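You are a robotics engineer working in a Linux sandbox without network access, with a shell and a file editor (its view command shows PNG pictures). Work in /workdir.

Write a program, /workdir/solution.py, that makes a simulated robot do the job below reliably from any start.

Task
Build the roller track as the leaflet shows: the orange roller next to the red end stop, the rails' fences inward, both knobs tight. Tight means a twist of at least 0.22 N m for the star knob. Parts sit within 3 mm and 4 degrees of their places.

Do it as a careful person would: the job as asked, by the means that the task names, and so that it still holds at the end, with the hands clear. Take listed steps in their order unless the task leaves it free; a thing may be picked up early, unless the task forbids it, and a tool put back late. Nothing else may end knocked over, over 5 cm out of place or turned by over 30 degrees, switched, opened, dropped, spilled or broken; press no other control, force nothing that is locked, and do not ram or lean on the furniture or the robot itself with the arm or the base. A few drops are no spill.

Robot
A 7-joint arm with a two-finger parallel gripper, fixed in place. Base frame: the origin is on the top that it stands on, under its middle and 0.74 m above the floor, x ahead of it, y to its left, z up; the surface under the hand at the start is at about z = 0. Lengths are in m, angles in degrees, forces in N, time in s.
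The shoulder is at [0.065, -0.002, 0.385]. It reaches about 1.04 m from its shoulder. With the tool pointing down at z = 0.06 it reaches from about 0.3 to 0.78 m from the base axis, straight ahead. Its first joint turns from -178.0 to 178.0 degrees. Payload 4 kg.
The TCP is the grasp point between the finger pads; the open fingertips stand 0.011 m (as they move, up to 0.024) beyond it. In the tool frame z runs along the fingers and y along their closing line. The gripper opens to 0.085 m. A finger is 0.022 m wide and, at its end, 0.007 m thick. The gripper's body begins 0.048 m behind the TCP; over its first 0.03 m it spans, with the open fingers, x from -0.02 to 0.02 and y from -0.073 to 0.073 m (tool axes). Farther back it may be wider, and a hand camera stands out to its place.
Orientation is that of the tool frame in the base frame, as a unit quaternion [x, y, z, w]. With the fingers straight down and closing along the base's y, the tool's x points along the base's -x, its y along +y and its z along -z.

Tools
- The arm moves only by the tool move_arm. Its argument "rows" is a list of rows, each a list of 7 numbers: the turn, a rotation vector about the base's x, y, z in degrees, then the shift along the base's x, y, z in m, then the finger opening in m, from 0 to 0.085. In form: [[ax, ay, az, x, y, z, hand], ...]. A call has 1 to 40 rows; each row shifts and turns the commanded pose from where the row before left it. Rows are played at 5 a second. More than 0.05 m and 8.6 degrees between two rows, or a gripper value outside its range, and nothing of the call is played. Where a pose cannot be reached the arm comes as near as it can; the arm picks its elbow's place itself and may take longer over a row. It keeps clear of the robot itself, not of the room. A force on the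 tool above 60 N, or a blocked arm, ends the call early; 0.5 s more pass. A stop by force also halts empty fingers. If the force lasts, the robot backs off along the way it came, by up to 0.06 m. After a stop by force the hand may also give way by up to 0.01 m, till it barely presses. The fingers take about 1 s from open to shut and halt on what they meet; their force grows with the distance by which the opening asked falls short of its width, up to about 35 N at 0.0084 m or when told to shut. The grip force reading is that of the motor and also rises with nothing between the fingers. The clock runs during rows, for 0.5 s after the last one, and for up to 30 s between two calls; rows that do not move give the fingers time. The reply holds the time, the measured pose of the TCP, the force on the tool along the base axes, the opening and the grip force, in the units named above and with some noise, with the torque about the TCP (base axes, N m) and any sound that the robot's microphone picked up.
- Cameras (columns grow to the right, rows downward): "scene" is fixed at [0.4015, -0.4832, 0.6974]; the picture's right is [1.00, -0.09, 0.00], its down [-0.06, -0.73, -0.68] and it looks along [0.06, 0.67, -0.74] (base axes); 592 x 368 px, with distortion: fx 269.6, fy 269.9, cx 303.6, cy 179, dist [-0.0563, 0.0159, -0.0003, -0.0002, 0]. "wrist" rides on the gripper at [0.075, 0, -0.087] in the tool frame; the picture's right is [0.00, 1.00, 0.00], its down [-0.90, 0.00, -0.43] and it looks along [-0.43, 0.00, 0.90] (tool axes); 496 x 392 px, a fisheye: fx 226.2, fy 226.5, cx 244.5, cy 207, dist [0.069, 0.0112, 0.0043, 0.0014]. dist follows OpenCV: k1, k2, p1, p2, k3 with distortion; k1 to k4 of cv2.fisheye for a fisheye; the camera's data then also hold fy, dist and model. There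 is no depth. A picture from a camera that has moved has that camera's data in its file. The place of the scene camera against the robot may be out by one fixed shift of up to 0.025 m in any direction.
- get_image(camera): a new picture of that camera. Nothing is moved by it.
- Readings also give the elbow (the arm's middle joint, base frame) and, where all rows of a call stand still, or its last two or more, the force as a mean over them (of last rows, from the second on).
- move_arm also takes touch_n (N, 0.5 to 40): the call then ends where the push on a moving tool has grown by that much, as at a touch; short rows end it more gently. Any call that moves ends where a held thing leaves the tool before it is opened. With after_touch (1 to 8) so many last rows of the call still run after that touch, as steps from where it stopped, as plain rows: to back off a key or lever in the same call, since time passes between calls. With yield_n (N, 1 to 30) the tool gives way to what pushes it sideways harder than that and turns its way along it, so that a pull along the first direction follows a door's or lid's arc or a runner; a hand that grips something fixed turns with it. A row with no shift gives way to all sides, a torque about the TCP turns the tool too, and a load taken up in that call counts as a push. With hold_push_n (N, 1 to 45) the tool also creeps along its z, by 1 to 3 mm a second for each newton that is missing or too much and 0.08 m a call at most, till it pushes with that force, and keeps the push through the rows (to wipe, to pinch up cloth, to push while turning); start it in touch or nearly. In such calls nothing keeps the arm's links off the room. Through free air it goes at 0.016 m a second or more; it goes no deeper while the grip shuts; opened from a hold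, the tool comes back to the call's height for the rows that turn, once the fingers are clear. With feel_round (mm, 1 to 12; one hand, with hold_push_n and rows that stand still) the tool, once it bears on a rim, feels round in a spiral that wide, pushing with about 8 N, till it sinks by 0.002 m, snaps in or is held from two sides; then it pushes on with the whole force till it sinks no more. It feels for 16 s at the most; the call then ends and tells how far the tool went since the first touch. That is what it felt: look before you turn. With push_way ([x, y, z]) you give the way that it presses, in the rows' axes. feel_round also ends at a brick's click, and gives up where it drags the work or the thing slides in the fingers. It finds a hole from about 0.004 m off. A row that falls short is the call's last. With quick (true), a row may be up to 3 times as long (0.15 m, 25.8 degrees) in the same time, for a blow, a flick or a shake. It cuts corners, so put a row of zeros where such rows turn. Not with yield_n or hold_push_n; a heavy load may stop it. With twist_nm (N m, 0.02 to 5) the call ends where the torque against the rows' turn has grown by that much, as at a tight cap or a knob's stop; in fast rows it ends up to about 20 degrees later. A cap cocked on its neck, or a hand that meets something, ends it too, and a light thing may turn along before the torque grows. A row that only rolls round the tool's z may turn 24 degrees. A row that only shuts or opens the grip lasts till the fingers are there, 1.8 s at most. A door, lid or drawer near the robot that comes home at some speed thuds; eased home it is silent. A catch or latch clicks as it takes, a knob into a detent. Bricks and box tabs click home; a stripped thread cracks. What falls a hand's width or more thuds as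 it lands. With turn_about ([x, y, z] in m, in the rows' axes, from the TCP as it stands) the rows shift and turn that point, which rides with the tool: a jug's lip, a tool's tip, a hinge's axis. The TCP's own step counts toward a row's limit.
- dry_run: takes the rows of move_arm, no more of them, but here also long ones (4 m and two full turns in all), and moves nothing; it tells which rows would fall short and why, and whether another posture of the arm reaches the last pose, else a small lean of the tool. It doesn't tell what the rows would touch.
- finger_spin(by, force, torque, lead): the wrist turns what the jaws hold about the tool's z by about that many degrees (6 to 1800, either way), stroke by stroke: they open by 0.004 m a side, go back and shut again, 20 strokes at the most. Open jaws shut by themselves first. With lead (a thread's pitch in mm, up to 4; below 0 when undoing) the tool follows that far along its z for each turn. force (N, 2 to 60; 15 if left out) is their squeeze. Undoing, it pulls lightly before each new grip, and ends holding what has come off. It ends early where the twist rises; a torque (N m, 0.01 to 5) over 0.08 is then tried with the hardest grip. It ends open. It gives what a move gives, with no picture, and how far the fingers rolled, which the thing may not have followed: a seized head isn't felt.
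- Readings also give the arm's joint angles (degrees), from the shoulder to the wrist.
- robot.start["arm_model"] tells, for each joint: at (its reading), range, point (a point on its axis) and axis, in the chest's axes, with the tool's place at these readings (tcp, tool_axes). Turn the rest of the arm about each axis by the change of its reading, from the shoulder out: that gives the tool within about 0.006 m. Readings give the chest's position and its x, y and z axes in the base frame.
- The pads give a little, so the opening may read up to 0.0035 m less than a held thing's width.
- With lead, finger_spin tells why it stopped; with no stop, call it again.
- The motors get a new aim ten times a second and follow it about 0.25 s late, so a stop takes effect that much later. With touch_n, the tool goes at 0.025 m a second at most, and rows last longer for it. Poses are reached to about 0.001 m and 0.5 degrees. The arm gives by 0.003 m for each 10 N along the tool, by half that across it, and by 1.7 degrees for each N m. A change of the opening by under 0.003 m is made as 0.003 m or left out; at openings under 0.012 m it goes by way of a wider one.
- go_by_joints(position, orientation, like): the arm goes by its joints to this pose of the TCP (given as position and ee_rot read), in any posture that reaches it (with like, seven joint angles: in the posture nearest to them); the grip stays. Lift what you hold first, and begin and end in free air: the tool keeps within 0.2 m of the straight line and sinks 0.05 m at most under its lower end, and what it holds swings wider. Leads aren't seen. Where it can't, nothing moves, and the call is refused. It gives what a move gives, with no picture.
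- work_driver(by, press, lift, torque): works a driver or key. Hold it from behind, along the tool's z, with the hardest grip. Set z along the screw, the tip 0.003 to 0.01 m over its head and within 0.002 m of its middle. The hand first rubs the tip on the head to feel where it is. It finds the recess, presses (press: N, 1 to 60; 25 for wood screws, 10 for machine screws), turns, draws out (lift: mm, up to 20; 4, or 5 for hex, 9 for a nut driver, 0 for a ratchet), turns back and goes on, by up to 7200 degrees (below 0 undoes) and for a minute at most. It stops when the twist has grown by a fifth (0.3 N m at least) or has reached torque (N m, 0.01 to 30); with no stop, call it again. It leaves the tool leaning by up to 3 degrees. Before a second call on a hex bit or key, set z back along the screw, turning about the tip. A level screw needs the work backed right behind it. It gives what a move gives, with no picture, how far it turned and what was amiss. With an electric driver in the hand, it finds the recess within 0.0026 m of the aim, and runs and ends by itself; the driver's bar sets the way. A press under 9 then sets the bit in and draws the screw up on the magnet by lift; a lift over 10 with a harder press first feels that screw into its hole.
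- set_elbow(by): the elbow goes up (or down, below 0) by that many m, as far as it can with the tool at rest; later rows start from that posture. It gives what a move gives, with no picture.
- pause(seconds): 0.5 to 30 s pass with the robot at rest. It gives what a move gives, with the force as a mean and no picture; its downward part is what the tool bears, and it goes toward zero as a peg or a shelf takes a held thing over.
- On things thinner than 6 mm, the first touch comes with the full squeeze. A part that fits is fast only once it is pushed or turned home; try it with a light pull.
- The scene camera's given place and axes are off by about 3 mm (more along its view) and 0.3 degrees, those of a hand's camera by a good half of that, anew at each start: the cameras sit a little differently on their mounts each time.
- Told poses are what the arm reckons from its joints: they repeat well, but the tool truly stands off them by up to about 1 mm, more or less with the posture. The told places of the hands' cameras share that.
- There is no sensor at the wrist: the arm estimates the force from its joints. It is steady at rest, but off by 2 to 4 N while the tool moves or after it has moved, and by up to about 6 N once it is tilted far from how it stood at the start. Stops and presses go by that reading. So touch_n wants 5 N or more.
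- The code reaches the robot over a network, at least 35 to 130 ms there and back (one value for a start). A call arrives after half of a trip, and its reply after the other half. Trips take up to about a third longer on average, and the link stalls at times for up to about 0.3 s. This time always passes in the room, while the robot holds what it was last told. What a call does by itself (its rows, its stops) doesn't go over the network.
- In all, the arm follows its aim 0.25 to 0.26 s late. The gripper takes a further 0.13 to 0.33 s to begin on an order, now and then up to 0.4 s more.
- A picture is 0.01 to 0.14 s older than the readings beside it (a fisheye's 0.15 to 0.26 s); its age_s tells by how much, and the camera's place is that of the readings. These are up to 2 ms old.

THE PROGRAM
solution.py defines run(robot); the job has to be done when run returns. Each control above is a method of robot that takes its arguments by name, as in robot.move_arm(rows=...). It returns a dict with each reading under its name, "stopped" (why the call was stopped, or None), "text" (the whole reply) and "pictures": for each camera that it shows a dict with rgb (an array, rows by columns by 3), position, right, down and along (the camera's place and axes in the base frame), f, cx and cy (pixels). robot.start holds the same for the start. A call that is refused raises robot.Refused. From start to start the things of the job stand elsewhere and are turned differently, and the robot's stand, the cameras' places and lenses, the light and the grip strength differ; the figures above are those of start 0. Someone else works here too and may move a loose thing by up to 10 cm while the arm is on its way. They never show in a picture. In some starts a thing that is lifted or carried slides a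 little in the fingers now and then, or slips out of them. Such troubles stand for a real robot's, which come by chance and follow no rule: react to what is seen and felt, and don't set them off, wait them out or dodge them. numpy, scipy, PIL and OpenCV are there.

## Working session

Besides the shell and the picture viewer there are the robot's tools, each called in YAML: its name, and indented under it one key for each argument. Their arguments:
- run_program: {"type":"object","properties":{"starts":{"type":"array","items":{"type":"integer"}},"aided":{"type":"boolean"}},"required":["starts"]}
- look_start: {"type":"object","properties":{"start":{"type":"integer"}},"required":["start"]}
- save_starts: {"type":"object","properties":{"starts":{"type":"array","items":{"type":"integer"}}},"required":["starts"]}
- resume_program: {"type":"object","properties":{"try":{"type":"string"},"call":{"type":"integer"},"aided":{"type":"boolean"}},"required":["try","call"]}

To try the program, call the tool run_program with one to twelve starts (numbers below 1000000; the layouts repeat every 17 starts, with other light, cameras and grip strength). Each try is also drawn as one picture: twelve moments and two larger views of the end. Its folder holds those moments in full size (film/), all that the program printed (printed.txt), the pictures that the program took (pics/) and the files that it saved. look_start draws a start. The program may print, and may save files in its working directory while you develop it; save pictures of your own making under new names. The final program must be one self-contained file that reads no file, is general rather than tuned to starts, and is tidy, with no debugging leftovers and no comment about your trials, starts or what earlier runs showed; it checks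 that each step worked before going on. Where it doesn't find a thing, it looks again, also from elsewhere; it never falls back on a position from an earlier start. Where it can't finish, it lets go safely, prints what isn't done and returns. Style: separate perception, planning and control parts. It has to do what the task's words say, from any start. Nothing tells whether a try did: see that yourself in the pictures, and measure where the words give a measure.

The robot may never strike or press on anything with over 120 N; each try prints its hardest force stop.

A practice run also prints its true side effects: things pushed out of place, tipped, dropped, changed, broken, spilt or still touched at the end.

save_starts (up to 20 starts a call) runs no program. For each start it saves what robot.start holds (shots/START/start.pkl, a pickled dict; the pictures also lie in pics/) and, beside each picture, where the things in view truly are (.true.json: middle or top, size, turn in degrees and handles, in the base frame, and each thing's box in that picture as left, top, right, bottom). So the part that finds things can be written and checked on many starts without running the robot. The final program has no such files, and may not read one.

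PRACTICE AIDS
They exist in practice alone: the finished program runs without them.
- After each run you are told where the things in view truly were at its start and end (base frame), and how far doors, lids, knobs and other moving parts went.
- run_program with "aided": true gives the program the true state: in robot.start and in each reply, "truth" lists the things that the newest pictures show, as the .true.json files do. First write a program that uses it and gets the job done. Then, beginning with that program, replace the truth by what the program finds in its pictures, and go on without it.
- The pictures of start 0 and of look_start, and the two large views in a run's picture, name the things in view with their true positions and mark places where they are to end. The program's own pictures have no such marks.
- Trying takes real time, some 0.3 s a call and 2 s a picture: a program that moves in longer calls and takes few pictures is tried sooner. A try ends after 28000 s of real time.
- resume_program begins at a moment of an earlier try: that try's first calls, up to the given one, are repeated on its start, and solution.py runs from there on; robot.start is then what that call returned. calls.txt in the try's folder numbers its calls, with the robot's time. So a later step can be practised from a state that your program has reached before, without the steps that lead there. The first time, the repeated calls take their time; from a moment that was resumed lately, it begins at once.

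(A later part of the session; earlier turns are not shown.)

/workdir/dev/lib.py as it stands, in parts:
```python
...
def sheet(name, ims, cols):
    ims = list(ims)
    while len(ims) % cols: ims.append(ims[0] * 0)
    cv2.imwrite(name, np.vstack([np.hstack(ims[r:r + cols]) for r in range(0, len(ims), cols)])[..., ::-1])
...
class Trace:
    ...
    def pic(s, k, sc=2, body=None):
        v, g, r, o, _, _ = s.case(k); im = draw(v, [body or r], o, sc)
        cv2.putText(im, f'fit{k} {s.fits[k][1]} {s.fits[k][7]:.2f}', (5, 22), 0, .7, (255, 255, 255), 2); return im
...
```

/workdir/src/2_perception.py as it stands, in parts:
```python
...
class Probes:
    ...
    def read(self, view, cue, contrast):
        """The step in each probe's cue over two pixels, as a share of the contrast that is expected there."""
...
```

run_program:
  starts: [243,244,245,246,247,248,249,250,251,252,253,254]
  aided: false

```text
start 243: the program ran to its end; ended at 594 s after 359 calls; force stops 0; side effects: none; picture: runs/023_start243/film.png
truly, at the start (base frame, m): steel roller middle [0.28, 0.537, 0.019], turned -90.0 degrees; steel roller middle [0.28, 0.313, 0.019], turned -90.0 degrees; steel roller middle [0.28, 0.425, 0.019], turned -90.0 degrees; steel roller middle [0.28, 0.369, 0.019], turned -90.0 degrees; brake roller middle [0.28, 0.481, 0.019], turned -90.0 degrees; guide rail middle [0.283, -0.136, 0.013], turned -7.0 degrees; guide rail middle [0.28, -0.225, 0.013], turned 4.0 degrees; star knob middle [0.248, -0.332, 0.02], turned -22.0 degrees; star knob middle [0.392, -0.349, 0.02], turned 39.0 degrees
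truly, at the end (base frame, m): steel roller middle [0.28, 0.052, 0.038], turned -90.0 degrees; steel roller middle [0.28, 0.221, 0.038], turned -90.0 degrees; steel roller middle [0.281, 0.109, 0.038], turned -90.0 degrees; steel roller middle [0.28, 0.165, 0.038], turned -90.0 degrees; brake roller middle [0.28, -0.003, 0.038], turned -90.0 degrees; guide rail middle [0.378, 0.101, 0.059], turned -90.0 degrees; guide rail middle [0.181, 0.101, 0.059], turned 90.0 degrees; star knob middle [0.383, 0.1, 0.068], turned 66.0 degrees; star knob middle [0.177, 0.101, 0.068], turned 89.0 degrees; track frame middle [0.28, 0.101, 0.039], turned -90.0 degrees; leaflet middle [0.553, 0.183, 0.133], turned -94.0 degrees
The roller track is built.

start 244: the program ran to its end; ended at 650 s after 388 calls; force stops 0; side effects: none; picture: runs/023_start244/film.png
truly, at the start (base frame, m): steel roller middle [0.33, 0.337, 0.019], turned -90.0 degrees; steel roller middle [0.33, 0.113, 0.019], turned -90.0 degrees; steel roller middle [0.33, 0.225, 0.019], turned -90.0 degrees; steel roller middle [0.33, 0.169, 0.019], turned -90.0 degrees; brake roller middle [0.33, 0.281, 0.019], turned -90.0 degrees; guide rail middle [0.357, -0.313, 0.013], turned 9.0 degrees; guide rail middle [0.314, -0.392, 0.013], turned 0.0 degrees; star knob middle [0.215, -0.563, 0.02], turned -128.0 degrees; star knob middle [0.359, -0.48, 0.02], turned -173.0 degrees; leaflet middle [0.645, -0.202, 0.133], turned -86.0 degrees; track frame middle [0.33, -0.1, 0.039], turned -90.0 degrees
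truly, at the end (base frame, m): steel roller middle [0.33, -0.149, 0.038], turned -90.0 degrees; steel roller middle [0.33, 0.021, 0.038], turned -90.0 degrees; steel roller middle [0.33, -0.092, 0.038], turned -90.0 degrees; steel roller middle [0.329, -0.036, 0.038], turned -90.0 degrees; brake roller middle [0.33, -0.204, 0.038], turned -90.0 degrees; guide rail middle [0.428, -0.099, 0.059], turned -90.0 degrees; guide rail middle [0.231, -0.099, 0.059], turned 90.0 degrees; star knob middle [0.227, -0.1, 0.068], turned -106.0 degrees; star knob middle [0.433, -0.1, 0.068], turned -150.0 degrees; track frame middle [0.33, -0.1, 0.039], turned -90.0 degrees; leaflet middle [0.645, -0.202, 0.133], turned -86.0 degrees
Setback: the rail slipped out of the fingers
The roller track is built.

start 245: the program ran to its end; ended at 584 s after 358 calls; force stops 0; side effects: none; picture: runs/023_start245/film.png
truly, at the start (base frame, m): steel roller middle [0.33, 0.537, 0.019], turned -90.0 degrees; steel roller middle [0.33, 0.313, 0.019], turned -90.0 degrees; steel roller middle [0.33, 0.425, 0.019], turned -90.0 degrees; steel roller middle [0.33, 0.369, 0.019], turned -90.0 degrees; brake roller middle [0.33, 0.481, 0.019], turned -90.0 degrees; guide rail middle [0.322, -0.114, 0.013], turned 7.0 degrees; guide rail middle [0.377, -0.223, 0.013], turned 17.0 degrees; star knob middle [0.189, -0.304, 0.02], turned -11.0 degrees; star knob middle [0.315, -0.33, 0.02], turned -94.0 degrees
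truly, at the end (base frame, m): steel roller middle [0.329, 0.107, 0.038], turned -90.0 degrees; steel roller middle [0.33, 0.22, 0.038], turned -90.0 degrees; steel roller middle [0.33, 0.052, 0.038], turned -90.0 degrees; steel roller middle [0.33, 0.164, 0.038], turned -90.0 degrees; brake roller middle [0.33, -0.004, 0.038], turned -90.0 degrees; guide rail middle [0.428, 0.1, 0.059], turned -90.0 degrees; guide rail middle [0.231, 0.099, 0.059], turned 90.0 degrees; star knob middle [0.433, 0.1, 0.068], turned 63.0 degrees; star knob middle [0.227, 0.1, 0.068], turned -44.0 degrees; track frame middle [0.33, 0.1, 0.039], turned -90.0 degrees; leaflet middle [0.62, 0.179, 0.133], turned -79.0 degrees
The roller track is built.

start 246: the program ran to its end; ended at 558 s after 322 calls; force stops 0; side effects: none; picture: runs/023_start246/film.png
truly, at the start (base frame, m): steel roller middle [0.33, 0.737, 0.019], turned -90.0 degrees; steel roller middle [0.33, 0.513, 0.019], turned -90.0 degrees; steel roller middle [0.33, 0.625, 0.019], turned -90.0 degrees; steel roller middle [0.33, 0.569, 0.019], turned -90.0 degrees; brake roller middle [0.33, 0.681, 0.019], turned -90.0 degrees; guide rail middle [0.333, 0.096, 0.013], turned -5.0 degrees; guide rail middle [0.294, -0.033, 0.013], turned 3.0 degrees; star knob middle [0.256, -0.191, 0.02], turned -147.0 degrees; star knob middle [0.393, -0.116, 0.02], turned 37.0 degrees; leaflet middle [0.595, 0.246, 0.133], turned -92.0 degrees; track frame middle [0.33, 0.3, 0.039], turned -90.0 degrees
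truly, at the end (base frame, m): steel roller middle [0.33, 0.308, 0.038], turned -90.0 degrees; steel roller middle [0.329, 0.42, 0.038], turned -90.0 degrees; steel roller middle [0.33, 0.251, 0.038], turned -90.0 degrees; steel roller middle [0.33, 0.365, 0.038], turned -90.0 degrees; brake roller middle [0.33, 0.197, 0.038], turned -90.0 degrees; guide rail middle [0.231, 0.3, 0.059], turned 90.0 degrees; guide rail middle [0.428, 0.3, 0.059], turned -90.0 degrees; star knob middle [0.433, 0.3, 0.068], turned -92.0 degrees; star knob middle [0.227, 0.3, 0.068], turned 110.0 degrees; leaflet middle [0.595, 0.246, 0.133], turned -92.0 degrees; track frame middle [0.33, 0.3, 0.039], turned -90.0 degrees
The roller track is built.

start 247: the program ran to its end; ended at 590 s after 360 calls; force stops 0; side effects: none; picture: runs/023_start247/film.png
truly, at the start (base frame, m): steel roller middle [0.33, 0.587, 0.019], turned -90.0 degrees; steel roller middle [0.33, 0.363, 0.019], turned -90.0 degrees; steel roller middle [0.33, 0.475, 0.019], turned -90.0 degrees; steel roller middle [0.33, 0.419, 0.019], turned -90.0 degrees; brake roller middle [0.33, 0.531, 0.019], turned -90.0 degrees; guide rail middle [0.299, -0.07, 0.013], turned 10.0 degrees; guide rail middle [0.393, -0.186, 0.013], turned -14.0 degrees; star knob middle [0.153, -0.342, 0.02], turned 101.0 degrees; star knob middle [0.36, -0.35, 0.02], turned 175.0 degrees; track frame middle [0.33, 0.15, 0.039], turned -90.0 degrees
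truly, at the end (base frame, m): steel roller middle [0.33, 0.157, 0.038], turned -90.0 degrees; steel roller middle [0.33, 0.269, 0.038], turned -90.0 degrees; steel roller middle [0.33, 0.101, 0.038], turned -90.0 degrees; steel roller middle [0.33, 0.215, 0.038], turned -90.0 degrees; brake roller middle [0.33, 0.047, 0.038], turned -90.0 degrees; guide rail middle [0.231, 0.15, 0.059], turned 90.0 degrees; guide rail middle [0.429, 0.15, 0.059], turned -90.0 degrees; star knob middle [0.433, 0.15, 0.068], turned -174.0 degrees; star knob middle [0.227, 0.15, 0.068], turned -93.0 degrees; track frame middle [0.33, 0.15, 0.039], turned -90.0 degrees; leaflet middle [0.649, 0.141, 0.133], turned -82.0 degrees
The roller track is built.

start 248: the program ran to its end; ended at 553 s after 324 calls; force stops 0; side effects: none; picture: runs/023_start248/film.png
truly, at the start (base frame, m): steel roller middle [0.33, 0.637, 0.019], turned -90.0 degrees; steel roller middle [0.33, 0.413, 0.019], turned -90.0 degrees; steel roller middle [0.33, 0.525, 0.019], turned -90.0 degrees; steel roller middle [0.33, 0.469, 0.019], turned -90.0 degrees; brake roller middle [0.33, 0.581, 0.019], turned -90.0 degrees; guide rail middle [0.276, -0.036, 0.013], turned -1.0 degrees; guide rail middle [0.349, -0.099, 0.013], turned -2.0 degrees; star knob middle [0.282, -0.17, 0.02], turned -129.0 degrees; star knob middle [0.525, -0.212, 0.02], turned -48.0 degrees; track frame middle [0.33, 0.2, 0.039], turned -90.0 degrees; leaflet middle [0.628, 0.257, 0.133], turned -96.0 degrees
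truly, at the end (base frame, m): steel roller middle [0.331, 0.207, 0.038], turned -90.0 degrees; steel roller middle [0.331, 0.32, 0.038], turned -90.0 degrees; steel roller middle [0.331, 0.151, 0.038], turned -90.0 degrees; steel roller middle [0.33, 0.263, 0.038], turned -90.0 degrees; brake roller middle [0.331, 0.096, 0.038], turned -90.0 degrees; guide rail middle [0.429, 0.199, 0.059], turned -90.0 degrees; guide rail middle [0.231, 0.2, 0.059], turned 90.0 degrees; star knob middle [0.227, 0.2, 0.068], turned -81.0 degrees; star knob middle [0.433, 0.2, 0.068], turned 14.0 degrees; track frame middle [0.33, 0.2, 0.039], turned -90.0 degrees; leaflet middle [0.628, 0.257, 0.133], turned -96.0 degrees
The roller track is built.

start 249: the program ran to its end; ended at 659 s after 382 calls; force stops 0; side effects: none; picture: runs/023_start249/film.png
truly, at the start (base frame, m): steel roller middle [0.33, 0.537, 0.019], turned -90.0 degrees; steel roller middle [0.33, 0.313, 0.019], turned -90.0 degrees; steel roller middle [0.33, 0.425, 0.019], turned -90.0 degrees; steel roller middle [0.33, 0.369, 0.019], turned -90.0 degrees; brake roller middle [0.33, 0.481, 0.019], turned -90.0 degrees; guide rail middle [0.304, -0.129, 0.013], turned -179.0 degrees; guide rail middle [0.415, -0.205, 0.013], turned -6.0 degrees; star knob middle [0.203, -0.228, 0.02], turned 177.0 degrees; star knob middle [0.306, -0.353, 0.02], turned 79.0 degrees; leaflet middle [0.634, 0.097, 0.133], turned -94.0 degrees; track frame middle [0.33, 0.1, 0.039], turned -90.0 degrees
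truly, at the end (base frame, m): steel roller middle [0.33, 0.109, 0.038], turned -90.0 degrees; steel roller middle [0.33, 0.22, 0.038], turned -90.0 degrees; steel roller middle [0.33, 0.053, 0.038], turned -90.0 degrees; steel roller middle [0.331, 0.164, 0.038], turned -90.0 degrees; brake roller middle [0.33, -0.003, 0.038], turned -90.0 degrees; guide rail middle [0.428, 0.099, 0.059], turned -90.0 degrees; guide rail middle [0.231, 0.101, 0.059], turned 90.0 degrees; star knob middle [0.433, 0.1, 0.068], turned -110.0 degrees; star knob middle [0.227, 0.1, 0.068], turned 147.0 degrees; track frame middle [0.33, 0.1, 0.039], turned -90.0 degrees; leaflet middle [0.634, 0.097, 0.133], turned -94.0 degrees
Setback: the rail slipped out of the fingers
The roller track is built.

start 250: the program ran to its end; ended at 609 s after 368 calls; force stops 0; side effects: none; picture: runs/023_start250/film.png
truly, at the start (base frame, m): steel roller middle [0.28, 0.587, 0.019], turned -90.0 degrees; steel roller middle [0.28, 0.363, 0.019], turned -90.0 degrees; steel roller middle [0.28, 0.475, 0.019], turned -90.0 degrees; steel roller middle [0.28, 0.419, 0.019], turned -90.0 degrees; brake roller middle [0.28, 0.531, 0.019], turned -90.0 degrees; guide rail middle [0.23, -0.099, 0.013], turned 1.0 degrees; guide rail middle [0.27, -0.165, 0.013], turned 3.0 degrees; star knob middle [0.229, -0.311, 0.02], turned 85.0 degrees; star knob middle [0.434, -0.236, 0.02], turned 19.0 degrees; track frame middle [0.28, 0.15, 0.039], turned -90.0 degrees; leaflet middle [0.566, 0.209, 0.133], turned -73.0 degrees
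truly, at the end (base frame, m): steel roller middle [0.28, 0.103, 0.038], turned -90.0 degrees; steel roller middle [0.28, 0.27, 0.038], turned -90.0 degrees; steel roller middle [0.279, 0.157, 0.038], turned -90.0 degrees; steel roller middle [0.28, 0.213, 0.038], turned -90.0 degrees; brake roller middle [0.28, 0.046, 0.038], turned -90.0 degrees; guide rail middle [0.181, 0.15, 0.059], turned 90.0 degrees; guide rail middle [0.379, 0.151, 0.059], turned -90.0 degrees; star knob middle [0.177, 0.15, 0.068], turned 160.0 degrees; star knob middle [0.383, 0.15, 0.068], turned 72.0 degrees; track frame middle [0.28, 0.15, 0.039], turned -90.0 degrees; leaflet middle [0.566, 0.209, 0.133], turned -73.0 degrees
The roller track is built.

start 251: the program ran to its end; ended at 562 s after 324 calls; force stops 0; side effects: none; picture: runs/023_start251/film.png
truly, at the start (base frame, m): steel roller middle [0.33, 0.637, 0.019], turned -90.0 degrees; steel roller middle [0.33, 0.413, 0.019], turned -90.0 degrees; steel roller middle [0.33, 0.525, 0.019], turned -90.0 degrees; steel roller middle [0.33, 0.469, 0.019], turned -90.0 degrees; brake roller middle [0.33, 0.581, 0.019], turned -90.0 degrees; guide rail middle [0.293, 0.003, 0.013], turned -3.0 degrees; guide rail middle [0.26, -0.117, 0.013], turned -13.0 degrees; star knob middle [0.249, -0.235, 0.02], turned 174.0 degrees; star knob middle [0.312, -0.22, 0.02], turned 110.0 degrees; leaflet middle [0.581, 0.273, 0.133], turned -95.0 degrees; track frame middle [0.33, 0.2, 0.039], turned -90.0 degrees
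truly, at the end (base frame, m): steel roller middle [0.33, 0.207, 0.038], turned -90.0 degrees; steel roller middle [0.33, 0.32, 0.038], turned -90.0 degrees; steel roller middle [0.33, 0.153, 0.038], turned -90.0 degrees; steel roller middle [0.33, 0.263, 0.038], turned -90.0 degrees; brake roller middle [0.33, 0.097, 0.038], turned -90.0 degrees; guide rail middle [0.429, 0.2, 0.059], turned -90.0 degrees; guide rail middle [0.231, 0.201, 0.059], turned 90.0 degrees; star knob middle [0.433, 0.2, 0.068], turned -102.0 degrees; star knob middle [0.227, 0.2, 0.068], turned -140.0 degrees; leaflet middle [0.581, 0.273, 0.133], turned -95.0 degrees; track frame middle [0.33, 0.2, 0.039], turned -90.0 degrees
The roller track is built.

start 252: the program ran to its end; ended at 429 s after 224 calls; force stops 0; side effects: none; picture: runs/023_start252/film.png
truly, at the start (base frame, m): steel roller middle [0.33, 0.737, 0.019], turned -90.0 degrees; steel roller middle [0.33, 0.513, 0.019], turned -90.0 degrees; steel roller middle [0.33, 0.625, 0.019], turned -90.0 degrees; steel roller middle [0.33, 0.569, 0.019], turned -90.0 degrees; brake roller middle [0.33, 0.681, 0.019], turned -90.0 degrees; guide rail middle [0.29, 0.108, 0.013], turned 2.0 degrees; guide rail middle [0.424, -0.028, 0.013], turned -27.0 degrees; star knob middle [0.288, -0.17, 0.02], turned -59.0 degrees; star knob middle [0.423, -0.155, 0.02], turned -138.0 degrees
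truly, at the end (base frame, m): steel roller middle [0.33, 0.308, 0.038], turned -90.0 degrees; steel roller middle [0.33, 0.42, 0.038], turned -90.0 degrees; steel roller middle [0.329, 0.251, 0.038], turned -90.0 degrees; steel roller middle [0.33, 0.364, 0.038], turned -90.0 degrees; brake roller middle [0.331, 0.681, 0.019], turned -90.0 degrees; guide rail middle [0.29, 0.108, 0.013], turned 2.0 degrees; guide rail middle [0.424, -0.028, 0.013], turned -27.0 degrees; star knob middle [0.288, -0.17, 0.02], turned -59.0 degrees; star knob middle [0.423, -0.155, 0.02], turned -138.0 degrees; track frame middle [0.33, 0.3, 0.039], turned -90.0 degrees
Setback: the orange roller does not go into its seat
Setback: the arm was held up on its way
Setback: the arm was held up on its way
Setback: no clear way was found
Setback: no clear way was found
Setback: no clear way was found
Setback: no clear way was found
Setback: no clear way was found
Setback: no clear way was found
Not done: orange roller not fitted, right rail not fitted, left rail not fitted, right knob not fitted, left knob not fitted

start 253: the program ran to its end; ended at 595 s after 357 calls; force stops 0; side effects: none; picture: runs/023_start253/film.png
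truly, at the start (base frame, m): steel roller middle [0.613, 0.146, 0.019], turned -135.0 degrees; steel roller middle [0.455, -0.012, 0.019], turned -135.0 degrees; steel roller middle [0.534, 0.067, 0.019], turned -135.0 degrees; steel roller middle [0.494, 0.028, 0.019], turned -135.0 degrees; brake roller middle [0.573, 0.107, 0.019], turned -135.0 degrees; guide rail middle [0.13, -0.305, 0.013], turned -43.0 degrees; guide rail middle [0.031, -0.32, 0.013], turned -55.0 degrees; star knob middle [-0.104, -0.353, 0.02], turned 168.0 degrees; star knob middle [0.095, -0.617, 0.02], turned -117.0 degrees; leaflet middle [0.453, -0.462, 0.133], turned -134.0 degrees; track frame middle [0.304, -0.163, 0.039], turned -135.0 degrees
truly, at the end (base frame, m): steel roller middle [0.271, -0.196, 0.038], turned -135.0 degrees; steel roller middle [0.39, -0.078, 0.038], turned -135.0 degrees; steel roller middle [0.31, -0.157, 0.038], turned -135.0 degrees; steel roller middle [0.35, -0.117, 0.038], turned -135.0 degrees; brake roller middle [0.231, -0.236, 0.038], turned -135.0 degrees; guide rail middle [0.373, -0.233, 0.059], turned -135.0 degrees; guide rail middle [0.235, -0.092, 0.059], turned 45.0 degrees; star knob middle [0.377, -0.236, 0.068], turned -103.0 degrees; star knob middle [0.231, -0.09, 0.068], turned -95.0 degrees; track frame middle [0.304, -0.163, 0.039], turned -135.0 degrees; leaflet middle [0.453, -0.462, 0.133], turned -134.0 degrees
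The roller track is built.

start 254: the program ran to its end; ended at 645 s after 378 calls; force stops 0; side effects: none; picture: runs/023_start254/film.png
truly, at the start (base frame, m): steel roller middle [0.33, 0.587, 0.019], turned -90.0 degrees; steel roller middle [0.33, 0.363, 0.019], turned -90.0 degrees; steel roller middle [0.33, 0.475, 0.019], turned -90.0 degrees; steel roller middle [0.33, 0.419, 0.019], turned -90.0 degrees; brake roller middle [0.33, 0.531, 0.019], turned -90.0 degrees; guide rail middle [0.275, -0.077, 0.013], turned -175.0 degrees; guide rail middle [0.32, -0.148, 0.013], turned -3.0 degrees; star knob middle [0.231, -0.304, 0.02], turned 112.0 degrees; star knob middle [0.436, -0.244, 0.02], turned 29.0 degrees; leaflet middle [0.626, 0.1, 0.133], turned -96.0 degrees; track frame middle [0.33, 0.15, 0.039], turned -90.0 degrees
truly, at the end (base frame, m): steel roller middle [0.33, 0.157, 0.038], turned -90.0 degrees; steel roller middle [0.33, 0.269, 0.038], turned -90.0 degrees; steel roller middle [0.329, 0.101, 0.038], turned -90.0 degrees; steel roller middle [0.33, 0.215, 0.038], turned -90.0 degrees; brake roller middle [0.331, 0.047, 0.038], turned -90.0 degrees; guide rail middle [0.429, 0.149, 0.059], turned -90.0 degrees; guide rail middle [0.231, 0.15, 0.059], turned 90.0 degrees; star knob middle [0.227, 0.15, 0.068], turned -143.0 degrees; star knob middle [0.433, 0.15, 0.068], turned 77.0 degrees; track frame middle [0.33, 0.15, 0.039], turned -90.0 degrees; leaflet middle [0.626, 0.1, 0.133], turned -96.0 degrees
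Setback: the rail is not where it was seen
The roller track is built.
```

```bash
cd /workdir && n=$(grep -n "PRINT" runs/023_start252/trace.txt | head -1 | cut -d: -f1); sed -n "$((n-48)),\$p" runs/023_start252/trace.txt | grep -v "shoot.rest" | cut -c1-270 | head -75
```

```text
#81 136.4 take.set_opening 1  [0.3311, 0.6247, 0.0357] y0.2 p0.3 r0.0 F [-2.2, -1.1, 2.0] T [-0.09, 0.11, 0.25] g 0.03 38.7 J [75, 76, 30, 44, -32, 65, -52] miss [ 0.6 -0.3  0.1 -0.   0.2  0.3]
#82 137.6 take.follow 3  [0.3311, 0.6235, 0.0787] y0.3 p0.3 r-0.2 F [-0.6, -0.1, -3.1] T [0.06, -0.08, 0.02] g 0.03 38.4 J [76, 72, 32, 45, -33, 68, -52] miss [-0.  -1.2 -2.  -0.2 -0.   0.1]
#83 141.0 aim.travel.follow 14  [0.331, 0.2526, 0.097] y0.2 p0.3 r0.0 F [-0.8, -0.6, -1.4] T [0.24, 0.07, 0.08] g 0.03 38.8 J [57, 41, 21, 121, -37, 23, -5] miss [-0.   0.6  2.2 -0.   0.2  0.2]
    fit67 v24 aim.fit_held steel roller s0.76 n116 moved [-0.12  0.06 -0.1  -0.    0.08 -0.22] at [330.4 253.2  79.5] -0.0
    fit68 v24 aim.fit_held steel roller s0.75 n117 moved [-0.17  0.02 -0.39 -0.    0.37 -0.25] at [330.3 253.2  79.2] -0.1
    fit69 v24 aim.locate_frame frame s0.91 n366 moved [-0.19 -0.3  -0.42  0.05  0.03 -0.  ] at [330.2 300.6  -0.4] -90.1
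#86 143.6 put.lay_roller.follow 1  [0.3309, 0.2525, 0.0727] y-0.1 p-0.2 r0.3 F [0.4, -0.3, -1.0] T [0.19, 0.15, 0.36] g 0.03 38.7 J [54, 44, 16, 122, -40, 17, -3] miss [ 0.3  0.3 -0.6  0.4 -0.3 -0.3]
#87 144.9 put.lay_roller.feel_to 1 ['touch_n'] [0.3302, 0.2519, 0.0549] y0.3 p0.3 r0.0 F [-1.2, 0.8, -1.7] T [0.04, 0.03, 0.04] g 0.03 39.3 J [52, 47, 13, 121, -41, 15, -2] miss [-0.4 -0.3  0.6  0.1  0.2  0.2]
#88 146.1 release.set_opening 1  [0.3303, 0.2519, 0.055] y0.3 p0.3 r0.0 F [-0.7, 0.7, 0.4] T [-0.01, 0.12, 0.11] g 0.0401 0.1 J [52, 47, 13, 121, -41, 15, -2] miss [-0.3 -0.3  0.7  0.1  0.2  0.2]
#89 146.9 release.follow 1  [0.3305, 0.2515, 0.0957] y0.3 p0.3 r0.0 F [-0.8, -0.6, 1.2] T [0.23, 0.05, 0.1] g 0.0401 0.0 J [58, 42, 21, 122, -39, 23, -3] miss [-0.  -0.3  0.7  0.   0.   0. ]
#90 148.3 check_seated.follow 1  [0.3309, 0.2518, 0.1105] y0.3 p0.3 r0.0 F [-0.4, -2.3, -0.6] T [0.33, 0.1, 0.19] g 0.0852 0.1 J [59, 40, 24, 121, -37, 26, -5] miss [ 0.3  0.3 -0.2  0.   0.   0. ]
    fit70 v25 inspect.locate_frame frame s0.92 n478 moved [ 0.17  0.1  -0.59  0.09  0.03  0.01] at [330.3 300.4  -0.6] -90.1
    fit71 v25 check_seated.inspect steel roller s0.48 n182 moved [-0.22  0.55 -0.2   0.    0.35  0.3 ] at [329.5 252.9  37. ] 0.4
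#93 154.5 approach.travel.follow 13  [0.3287, 0.6716, 0.1317] y0.0 p0.0 r5.8 F [0.5, -0.3, 0.0] T [0.21, 0.09, 0.18] g 0.0437 0.1 J [75, 70, 30, 38, -33, 70, -55] miss [-0.7 -0.3 -0.  -0.1  0.2  0.1]
    fit72 v26 best_of.settle orange roller s0.90 n142 moved [ 1.   -2.44  0.3  -0.    0.04 -0.  ] at [330.5 681.5  19.2] -0.2
#96 156.8 take.follow 2  [0.3317, 0.677, 0.068] y0.0 p0.0 r6.0 F [0.3, -0.9, 0.8] T [0.22, 0.16, 0.21] g 0.0437 0.0 J [75, 76, 31, 36, -36, 66, -54] miss [ 1.3  0.7  0.4 -0.1  0.1  0.2]
    fit73 v27 best_of.settle orange roller s0.92 n125 moved [-0.19  0.09 -0.5  -0.    0.1   0.01] at [330.3 681.6  18.7] -0.2
#99 160.2 take.feel_to 1 ['touch_n'] [0.3301, 0.6793, 0.0314] y-0.5 p0.0 r5.8 F [0.1, 0.6, 0.4] T [0.05, 0.11, 0.07] g 0.0437 0.0 J [75, 80, 31, 35, -36, 64, -55] miss [-0.3 -0.3 -0.9 -0.2 -0.  -0.3]
#100 162.1 take.set_opening 1  [0.3301, 0.6794, 0.0319] y-0.5 p0.0 r6.0 F [0.3, 0.6, 0.4] T [0.03, 0.24, 0.08] g 0.0295 38.8 J [75, 80, 31, 35, -36, 64, -55] miss [-0.3 -0.2 -0.4 -0.1 -0.  -0.3]
#101 163.3 take.follow 3  [0.3289, 0.679, 0.076] y-0.5 p0.0 r5.7 F [-0.6, -0.4, -4.5] T [0.02, 0.15, 0.28] g 0.0295 38.6 J [75, 76, 31, 36, -35, 67, -56] miss [-1.2 -0.4 -0.9 -0.2  0.   0. ]
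#102 166.8 aim.travel.follow 14  [0.3309, 0.1978, 0.0911] y-0.5 p-0.5 r-8.8 F [0.9, -1.7, -3.5] T [0.37, 0.45, 0.24] g 0.0295 38.8 J [62, 44, 28, 123, -31, 24, -11] miss [ 0.9 -0.2  0.4  0.2 -0.4 -0.4]
    fit74 v28 aim.fit_held orange roller s0.70 n105 moved [-0.13 -0.7  -0.07 -0.   -0.    0.01] at [331.  196.   78.5] -0.4
    fit75 v28 aim.fit_held orange roller s0.80 n123 moved [ 0.3  -0.32 -2.47 -0.   -1.87 -0.32] at [331.4 196.   76.1] -0.4
    fit76 v28 aim.locate_frame frame s0.91 n271 moved [-0.38  0.17 -0.67  0.08  0.05 -0.02] at [330.4 300.8  -0.7] -90.1
#105 169.4 put.lay_roller.follow 1  [0.3293, 0.1994, 0.0703] y0.5 p2.1 r-9.1 F [-1.3, -1.5, -3.2] T [0.23, -0.03, 0.16] g 0.0295 39.1 J [59, 47, 25, 121, -32, 24, -9] miss [-0.8  0.3 -0.3 -0.1  0.2  0.2]
#106 170.8 put.lay_roller.feel_to 1 ['touch_n'] [0.3306, 0.1988, 0.0584] y0.4 p2.1 r-9.1 F [-0.9, -1.9, -2.9] T [0.2, 0.13, 0.28] g 0.0295 39.2 J [58, 49, 23, 121, -32, 23, -9] stopped in row 1: touch miss [ 0.5 -0.3  6.8 -0.1  0.2  0.1]
#107 171.6 put.follow 1  [0.3303, 0.1991, 0.0827] y0.4 p1.6 r-8.7 F [-0.9, -1.4, -3.4] T [0.27, 0.02, 0.04] g 0.0295 39.2 J [60, 45, 26, 122, -31, 25, -10] miss [ 0.2 -0.   0.1  0.3 -0.2  0.1]
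#108 172.8 aim.travel.follow 3  [0.3295, 0.1992, 0.0918] y0.4 p2.0 r-9.2 F [-1.7, -1.0, -2.6] T [0.2, -0.16, 0.18] g 0.0295 39.1 J [61, 44, 28, 121, -29, 28, -11] miss [-0.6  0.1 -0.8 -0.2  0.1  0.1]
    fit77 v29 aim.fit_held orange roller s0.67 n135 moved [-0.07 -0.01 -0.17 -0.   -0.25 -0.1 ] at [329.6 196.5  76.4] -0.1
    fit78 v29 aim.fit_held orange roller s0.77 n136 moved [ 0.2  -0.11  0.63  0.   -1.15 -0.16] at [329.9 196.5  77.3] 0.0
    fit79 v29 aim.locate_frame frame s0.87 n277 moved [ 0.3  -0.06 -0.68  0.06  0.03  0.01] at [330.4 300.5  -0.7] -90.1
#111 175.3 put.lay_roller.follow 1  [0.3305, 0.1991, 0.0698] y0.3 p3.1 r-9.2 F [-1.4, -0.9, -3.2] T [0.25, 0.13, 0.25] g 0.0295 38.6 J [58, 47, 25, 120, -31, 26, -10] miss [ 0.4  0.2 -0.3 -0.2  0.1 -0.2]
#112 176.8 put.lay_roller.feel_to 1 ['touch_n'] [0.3302, 0.1991, 0.0585] y0.1 p2.9 r-8.9 F [0.0, 0.5, -2.3] T [-0.03, 0.38, 0.16] g 0.0295 38.6 J [57, 49, 23, 120, -32, 24, -9] stopped in row 1: touch miss [ 0.1  0.2  7.4  0.  -0.1 -0.3]
#113 177.6 put.follow 1  [0.3294, 0.1986, 0.0818] y0.8 p2.8 r-8.9 F [-0.6, -0.2, -2.7] T [0.1, -0.04, 0.18] g 0.0295 38.7 J [59, 45, 26, 121, -29, 27, -10] miss [-0.7 -0.3 -0.3  0.  -0.2  0.4]
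#114 178.8 aim.travel.follow 3  [0.3309, 0.1998, 0.0923] y0.2 p3.1 r-8.9 F [-0.5, -0.9, -2.3] T [0.32, 0.03, 0.23] g 0.0295 38.4 J [59, 44, 27, 120, -28, 29, -12] miss [ 0.8  0.9  0.2  0.   0.1 -0.2]
    fit80 v30 aim.fit_held orange roller s0.70 n136 moved [-0.03 -0.06  0.27  0.   -0.07  0.01] at [330.7 196.8  77.7] -0.3
    fit81 v30 aim.fit_held orange roller s0.72 n135 moved [ 0.01 -0.08  0.47  0.   -0.22 -0.  ] at [330.7 196.8  77.9] -0.3
    fit82 v30 aim.locate_frame frame s0.81 n279 moved [ 0.07 -0.07 -0.66  0.09  0.08 -0.01] at [330.3 300.4  -0.7] -90.1
#117 181.4 put.lay_roller.follow 1  [0.3301, 0.1991, 0.0695] y0.2 p3.1 r-8.9 F [-0.7, -0.7, -2.1] T [0.18, 0.02, 0.26] g 0.0295 38.7 J [57, 47, 24, 120, -30, 26, -11] miss [-0.1 -0.  -0.4  0.2  0.1 -0.2]
#118 182.9 put.lay_roller.feel_to 1 ['touch_n'] [0.3303, 0.1987, 0.057] y0.6 p2.8 r-8.9 F [-1.9, -0.5, -2.6] T [0.12, -0.22, 0.01] g 0.0295 38.6 J [56, 49, 22, 120, -31, 23, -10] stopped in row 1: touch miss [ 0.1 -0.4  6.1  0.2 -0.2  0.2]
#119 183.7 put.follow 1  [0.3298, 0.1997, 0.0826] y0.6 p3.3 r-9.3 F [-1.0, -1.5, -3.0] T [0.37, 0.05, 0.24] g 0.0295 38.7 J [59, 45, 26, 120, -28, 28, -12] miss [-0.4  0.6  0.7 -0.2  0.2  0.2]
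PRINT Setback: the orange roller does not go into its seat
#120 188.8 let_go.travel.follow 18  [0.3314, 0.6784, 0.074] y-0.5 p0.3 r6.1 F [0.0, -1.1, -2.5] T [0.23, 0.23, 0.18] g 0.0295 38.8 J [74, 76, 29, 36, -33, 67, -55] miss [ 1.4 -1.5 -2.8  0.2  0.2  0. ]
#121 191.3 let_go.feel_to 1 ['touch_n'] [0.3309, 0.6784, 0.0379] y-0.4 p0.4 r6.0 F [-0.5, -1.5, -1.6] T [0.28, 0.12, 0.26] g 0.0295 38.6 J [74, 79, 28, 35, -33, 64, -56] stopped in row 1: touch miss [-0.5  0.   8.1 -0.1  0.1  0.1]
#122 193.4 let_go.set_opening 1  [0.3299, 0.6792, 0.0401] y-0.4 p0.4 r6.0 F [0.5, -1.7, -0.8] T [0.37, 0.18, 0.14] g 0.0439 0.1 J [74, 79, 28, 35, -33, 65, -56] miss [-1.   0.8  2.2  0.   0.   0. ]
#123 194.3 let_go 2  [0.3288, 0.6802, 0.1129] y-0.4 p0.4 r6.0 F [-0.8, 0.3, 0.1] T [0.19, -0.07, 0.16] g 0.0439 0.2 J [74, 73, 28, 35, -32, 70, -57] miss [-1.1  1.   2.8  0.   0.   0. ]
#124 196.9 survey.travel.follow 20  [0.3278, 0.6798, 0.3008] y-0.7 p0.0 r6.1 F [-1.4, -1.7, -0.5] T [0.38, -0.03, 0.07] g 0.0852 0.0 J [68, 71, 32, 2, -34, 101, -68] out of reach, approached as far as the arm can: row 5 (row 5: joint 4 at its end (1 is at the shoulder);
PRINT Setback: the arm was held up on its way
#125 197.7 let_go 1  [0.3277, 0.6799, 0.3008] y-0.7 p0.0 r6.1 F [-1.3, -1.6, -0.5] T [0.37, -0.03, 0.07] g 0.0852 0.1 J [68, 71, 32, 2, -34, 101, -68] miss [-0.1  0.1  0.   0.   0.   0. ]
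#126 198.9 survey.travel.follow 16  [0.3268, 0.6792, 0.3102] y-0.7 p-0.2 r6.4 F [-0.7, -0.1, 0.1] T [0.04, -0.09, 0.1] g 0.0852 0.0 J [68, 70, 32, 2, -34, 101, -68] out of reach, approached as far as the arm can: row 1 (row 1: joint 4 at its end (1 is at the shoulder); 
PRINT Setback: the arm was held up on its way
#127 199.6 let_go 1  [0.327, 0.6791, 0.3102] y-0.7 p-0.2 r6.4 F [-0.7, -0.1, 0.0] T [0.04, -0.09, 0.1] g 0.0852 0.0 J [68, 70, 32, 2, -34, 101, -68] miss [ 0.2 -0.1  0.   0.   0.   0. ]
#128 205.5 survey.travel.follow 16  [0.1267, 0.3731, 0.3192] y80.1 p-15.0 r-0.3 F [-1.2, -1.1, -0.2] T [0.36, -0.2, -0.01] g 0.0852 0.1 J [69, 6, -10, 119, 2, 38, -2] miss [ 0.6 -1.3 -0.7 -0.1 -0.2  0.1]
#131 209.9 survey.travel.follow 13  [0.3514, 0.2443, 0.3205] y40.0 p-14.8 r-0.1 F [0.1, -0.7, 0.6] T [0.1, 0.07, 0.26] g 0.0852 0.0 J [45, 6, 6, 119, -1, 39, 1] miss [ 0.1 -0.   0.6 -0.2  0.3 -0. ]
#134 214.3 survey.travel.follow 13  [0.4398, -0.0, 0.32] y0.0 p-15.5 r0.2 F [-0.8, 0.3, -1.1] T [0.15, 0.01, 0.06] g 0.0852 0.0 J [21, 5, 23, 120, -4, 38, 5] miss [-0.4  0.1  0.1  0.3 -0.4  0. ]
#137 218.5 survey.travel.follow 12  [0.3509, -0.2442, 0.3202] y-39.9 p-14.8 r-0.3 F [-0.5, -0.7, -2.4] T [0.08, 0.16, 0.29] g 0.0852 0.1 J [0, 6, 44, 120, -8, 39, 9] miss [-0.3  0.2  0.3  0.1  0.3  0.1]
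#140 222.9 survey.travel.follow 13  [0.1258, -0.3742, 0.3201] y-80.1 p-15.0 r-0.2 F [-0.6, -1.5, 0.4] T [0.45, -0.02, 0.16] g 0.0852 0.0 J [-24, 8, 63, 121, -14, 40, 16] miss [-0.2  0.2  0.2  0.1  0.1 -0.1]
    stock 13.0s [('leaflet', 0.538, 0.369, -0.0, 5), ('rack', 0.33, 0.513, 0.018, 180), ('rack', 0.331, 0.569, 0.018, 0), ('rack', 0.331, 0.738, 0.018, 0), ('rack', 0.33, 0.625, 0.018, 0), ('rack', 0.33, 0.682, 0.019, 0), ('orange roller', 0.331, 0.683, 0.018, 0), ('rai
PRINT Setback: no clear way was found
#143 240.6 let_go 1  [0.1262, -0.3741, 0.32] y-80.1 p-15.0 r-0.2 F [-0.7, -1.4, 0.4] T [0.45, -0.02, 0.16] g 0.0444 0.1 J [-24, 8, 63, 121, -14, 40, 16] miss [0. 0. 0. 0. 0. 0.]
#144 243.8 survey.travel.follow 9  [-0.0378, -0.367, 0.32] y-104.6 p-15.2 r-0.0 F [0.2, -1.1, -0.5] T [0.27, 0.23, 0.18] g 0.0852 0.0 J [-44, 10, 70, 121, -18, 40, 21] miss [ 0.7  0.2  0.1 -0.2 -0.1  0.4]
#147 248.2 survey.travel.follow 13  [0.2203, -0.3445, 0.3196] y-65.3 p-15.2 r-0.1 F [0.0, -1.3, 0.5] T [0.18, 0.2, 0.18] g 0.0852 0.0 J [-14, 7, 56, 121, -12, 39, 13] miss [-0.3  0.1 -0.3 -0.1 -0.1 -0.3]
#150 252.6 survey.travel.follow 13  [0.4042, -0.161, 0.32] y-25.1 p-15.2 r-0.4 F [-0.4, -0.5, -0.7] T [0.11, 0.07, 0.27] g 0.0852 0.1 J [8, 6, 37, 120, -6, 39, 7] miss [-0.4 -0.3  0.1 -0.3  0.1 -0.1]
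#153 256.8 survey.travel.follow 12  [0.4281, 0.0983, 0.3193] y15.2 p-15.0 r0.2 F [-0.3, -1.0, -1.2] T [0.2, -0.04, 0.13] g 0.0852 0.0 J [29, 6, 16, 120, -3, 39, 4] miss [ 0.8 -0.1 -0.6  0.3  0.2  0.2]
#156 261.1 survey.travel.follow 13  [0.277, 0.3114, 0.3196] y55.0 p-14.9 r-0.1 F [-1.7, -0.8, 0.5] T [0.21, -0.22, 0.01] g 0.0847 0.0 J [55, 6, 0, 119, 0, 39, 0] miss [-1.1 -0.  -0.3 -0.1  0.1 -0. ]
    stock 13.2s [('leaflet', 0.538, 0.368, 0.0, 5), ('rack', 0.33, 0.513, 0.018, 180), ('rack', 0.331, 0.569, 0.018, 0), ('rack', 0.331, 0.738, 0.018, 0), ('rack', 0.33, 0.625, 0.018, 0), ('rack', 0.33, 0.682, 0.019, 0), ('orange roller', 0.331, 0.685, 0.019, -179), ('r
PRINT Setback: no clear way was found
#159 278.4 let_go 1  [0.2787, 0.3108, 0.32] y54.9 p-15.0 r-0.0 F [-1.2, -0.8, 1.0] T [0.23, 0.06, -0.03] g 0.0444 0.1 J [55, 6, 0, 119, 0, 39, 0] miss [ 1.2 -0.4  0.2  0.   0.   0. ]
#160 280.2 survey.travel.follow 6  [0.1905, 0.3568, 0.3202] y70.1 p-15.3 r-0.0 F [-2.1, 0.9, -1.1] T [0.0, -0.18, -0.12] g 0.0852 0.2 J [63, 6, -7, 119, 1, 38, -1] miss [ 0.4 -0.5  0.3  0.2 -0.   0.1]
#163 284.4 survey.travel.follow 12  [0.3897, 0.1897, 0.3204] y29.9 p-15.0 r-0.1 F [-1.2, 0.1, -0.3] T [0.02, -0.1, 0.05] g 0.0852 0.0 J [39, 6, 10, 119, -1, 39, 2] miss [ 0.4 -0.4  0.5 -0.   0.1 -0.1]
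#166 288.8 survey.travel.follow 13  [0.4346, -0.0654, 0.3201] y-10.2 p-15.0 r-0.2 F [-1.5, -0.6, -0.4] T [0.07, 0.14, 0.13] g 0.0852 0.1 J [19, 6, 32, 120, -5, 39, 6] miss [ 0.2  0.7  0.2 -0.   0.1 -0.2]
#169 293.2 survey.travel.follow 13  [0.3037, -0.291, 0.3196] y-49.7 p-15.1 r-0.4 F [-0.6, 0.6, -1.6] T [-0.02, 0.14, 0.19] g 0.0852 0.0 J [-6, 7, 49, 121, -9, 39, 11] miss [-0.6  0.3 -0.3 -0.2  0.2  0.3]
#172 297.6 survey.travel.follow 13  [0.0603, -0.3798, 0.3198] y-90.3 p-15.4 r-0.0 F [-0.6, -0.8, 0.2] T [0.26, 0.19, 0.15] g 0.0852 0.0 J [-32, 9, 66, 121, -16, 40, 17] miss [ 0.4  0.4 -0.1 -0.3 -0.1 -0.3]
    stock 13.4s [('leaflet', 0.536, 0.37, -0.0, 5), ('rack', 0.33, 0.513, 0.018, 180), ('rack', 0.331, 0.569, 0.018, 0), ('rack', 0.331, 0.738, 0.018, 0), ('rack', 0.33, 0.625, 0.018, 0), ('rack', 0.33, 0.682, 0.019, 0), ('orange roller', 0.331, 0.684, 0.019, 0), ('rail
PRINT Setback: no clear way was found
```

```bash
cd /workdir && cat > /tmp/a.py <<'E'
exec(open('dev/lib.py').read())
t=Trace('023_start252')
sheet('m1.png',[t.pic(k,2)[150:700,100:900] for k in (74,75,78,81)],2)
E
python3 /tmp/a.py; grep -n "" runs/023_start252/calls.txt | sed -n 100,106p | cut -c1-200
```

```text
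100:100 162.1 s move_arm
101:101 163.3 s move_arm
102:102 166.8 s move_arm
103:103 167.8 s pause
104:104 167.9 s get_image
105:105 169.4 s move_arm
106:106 170.8 s move_arm
```

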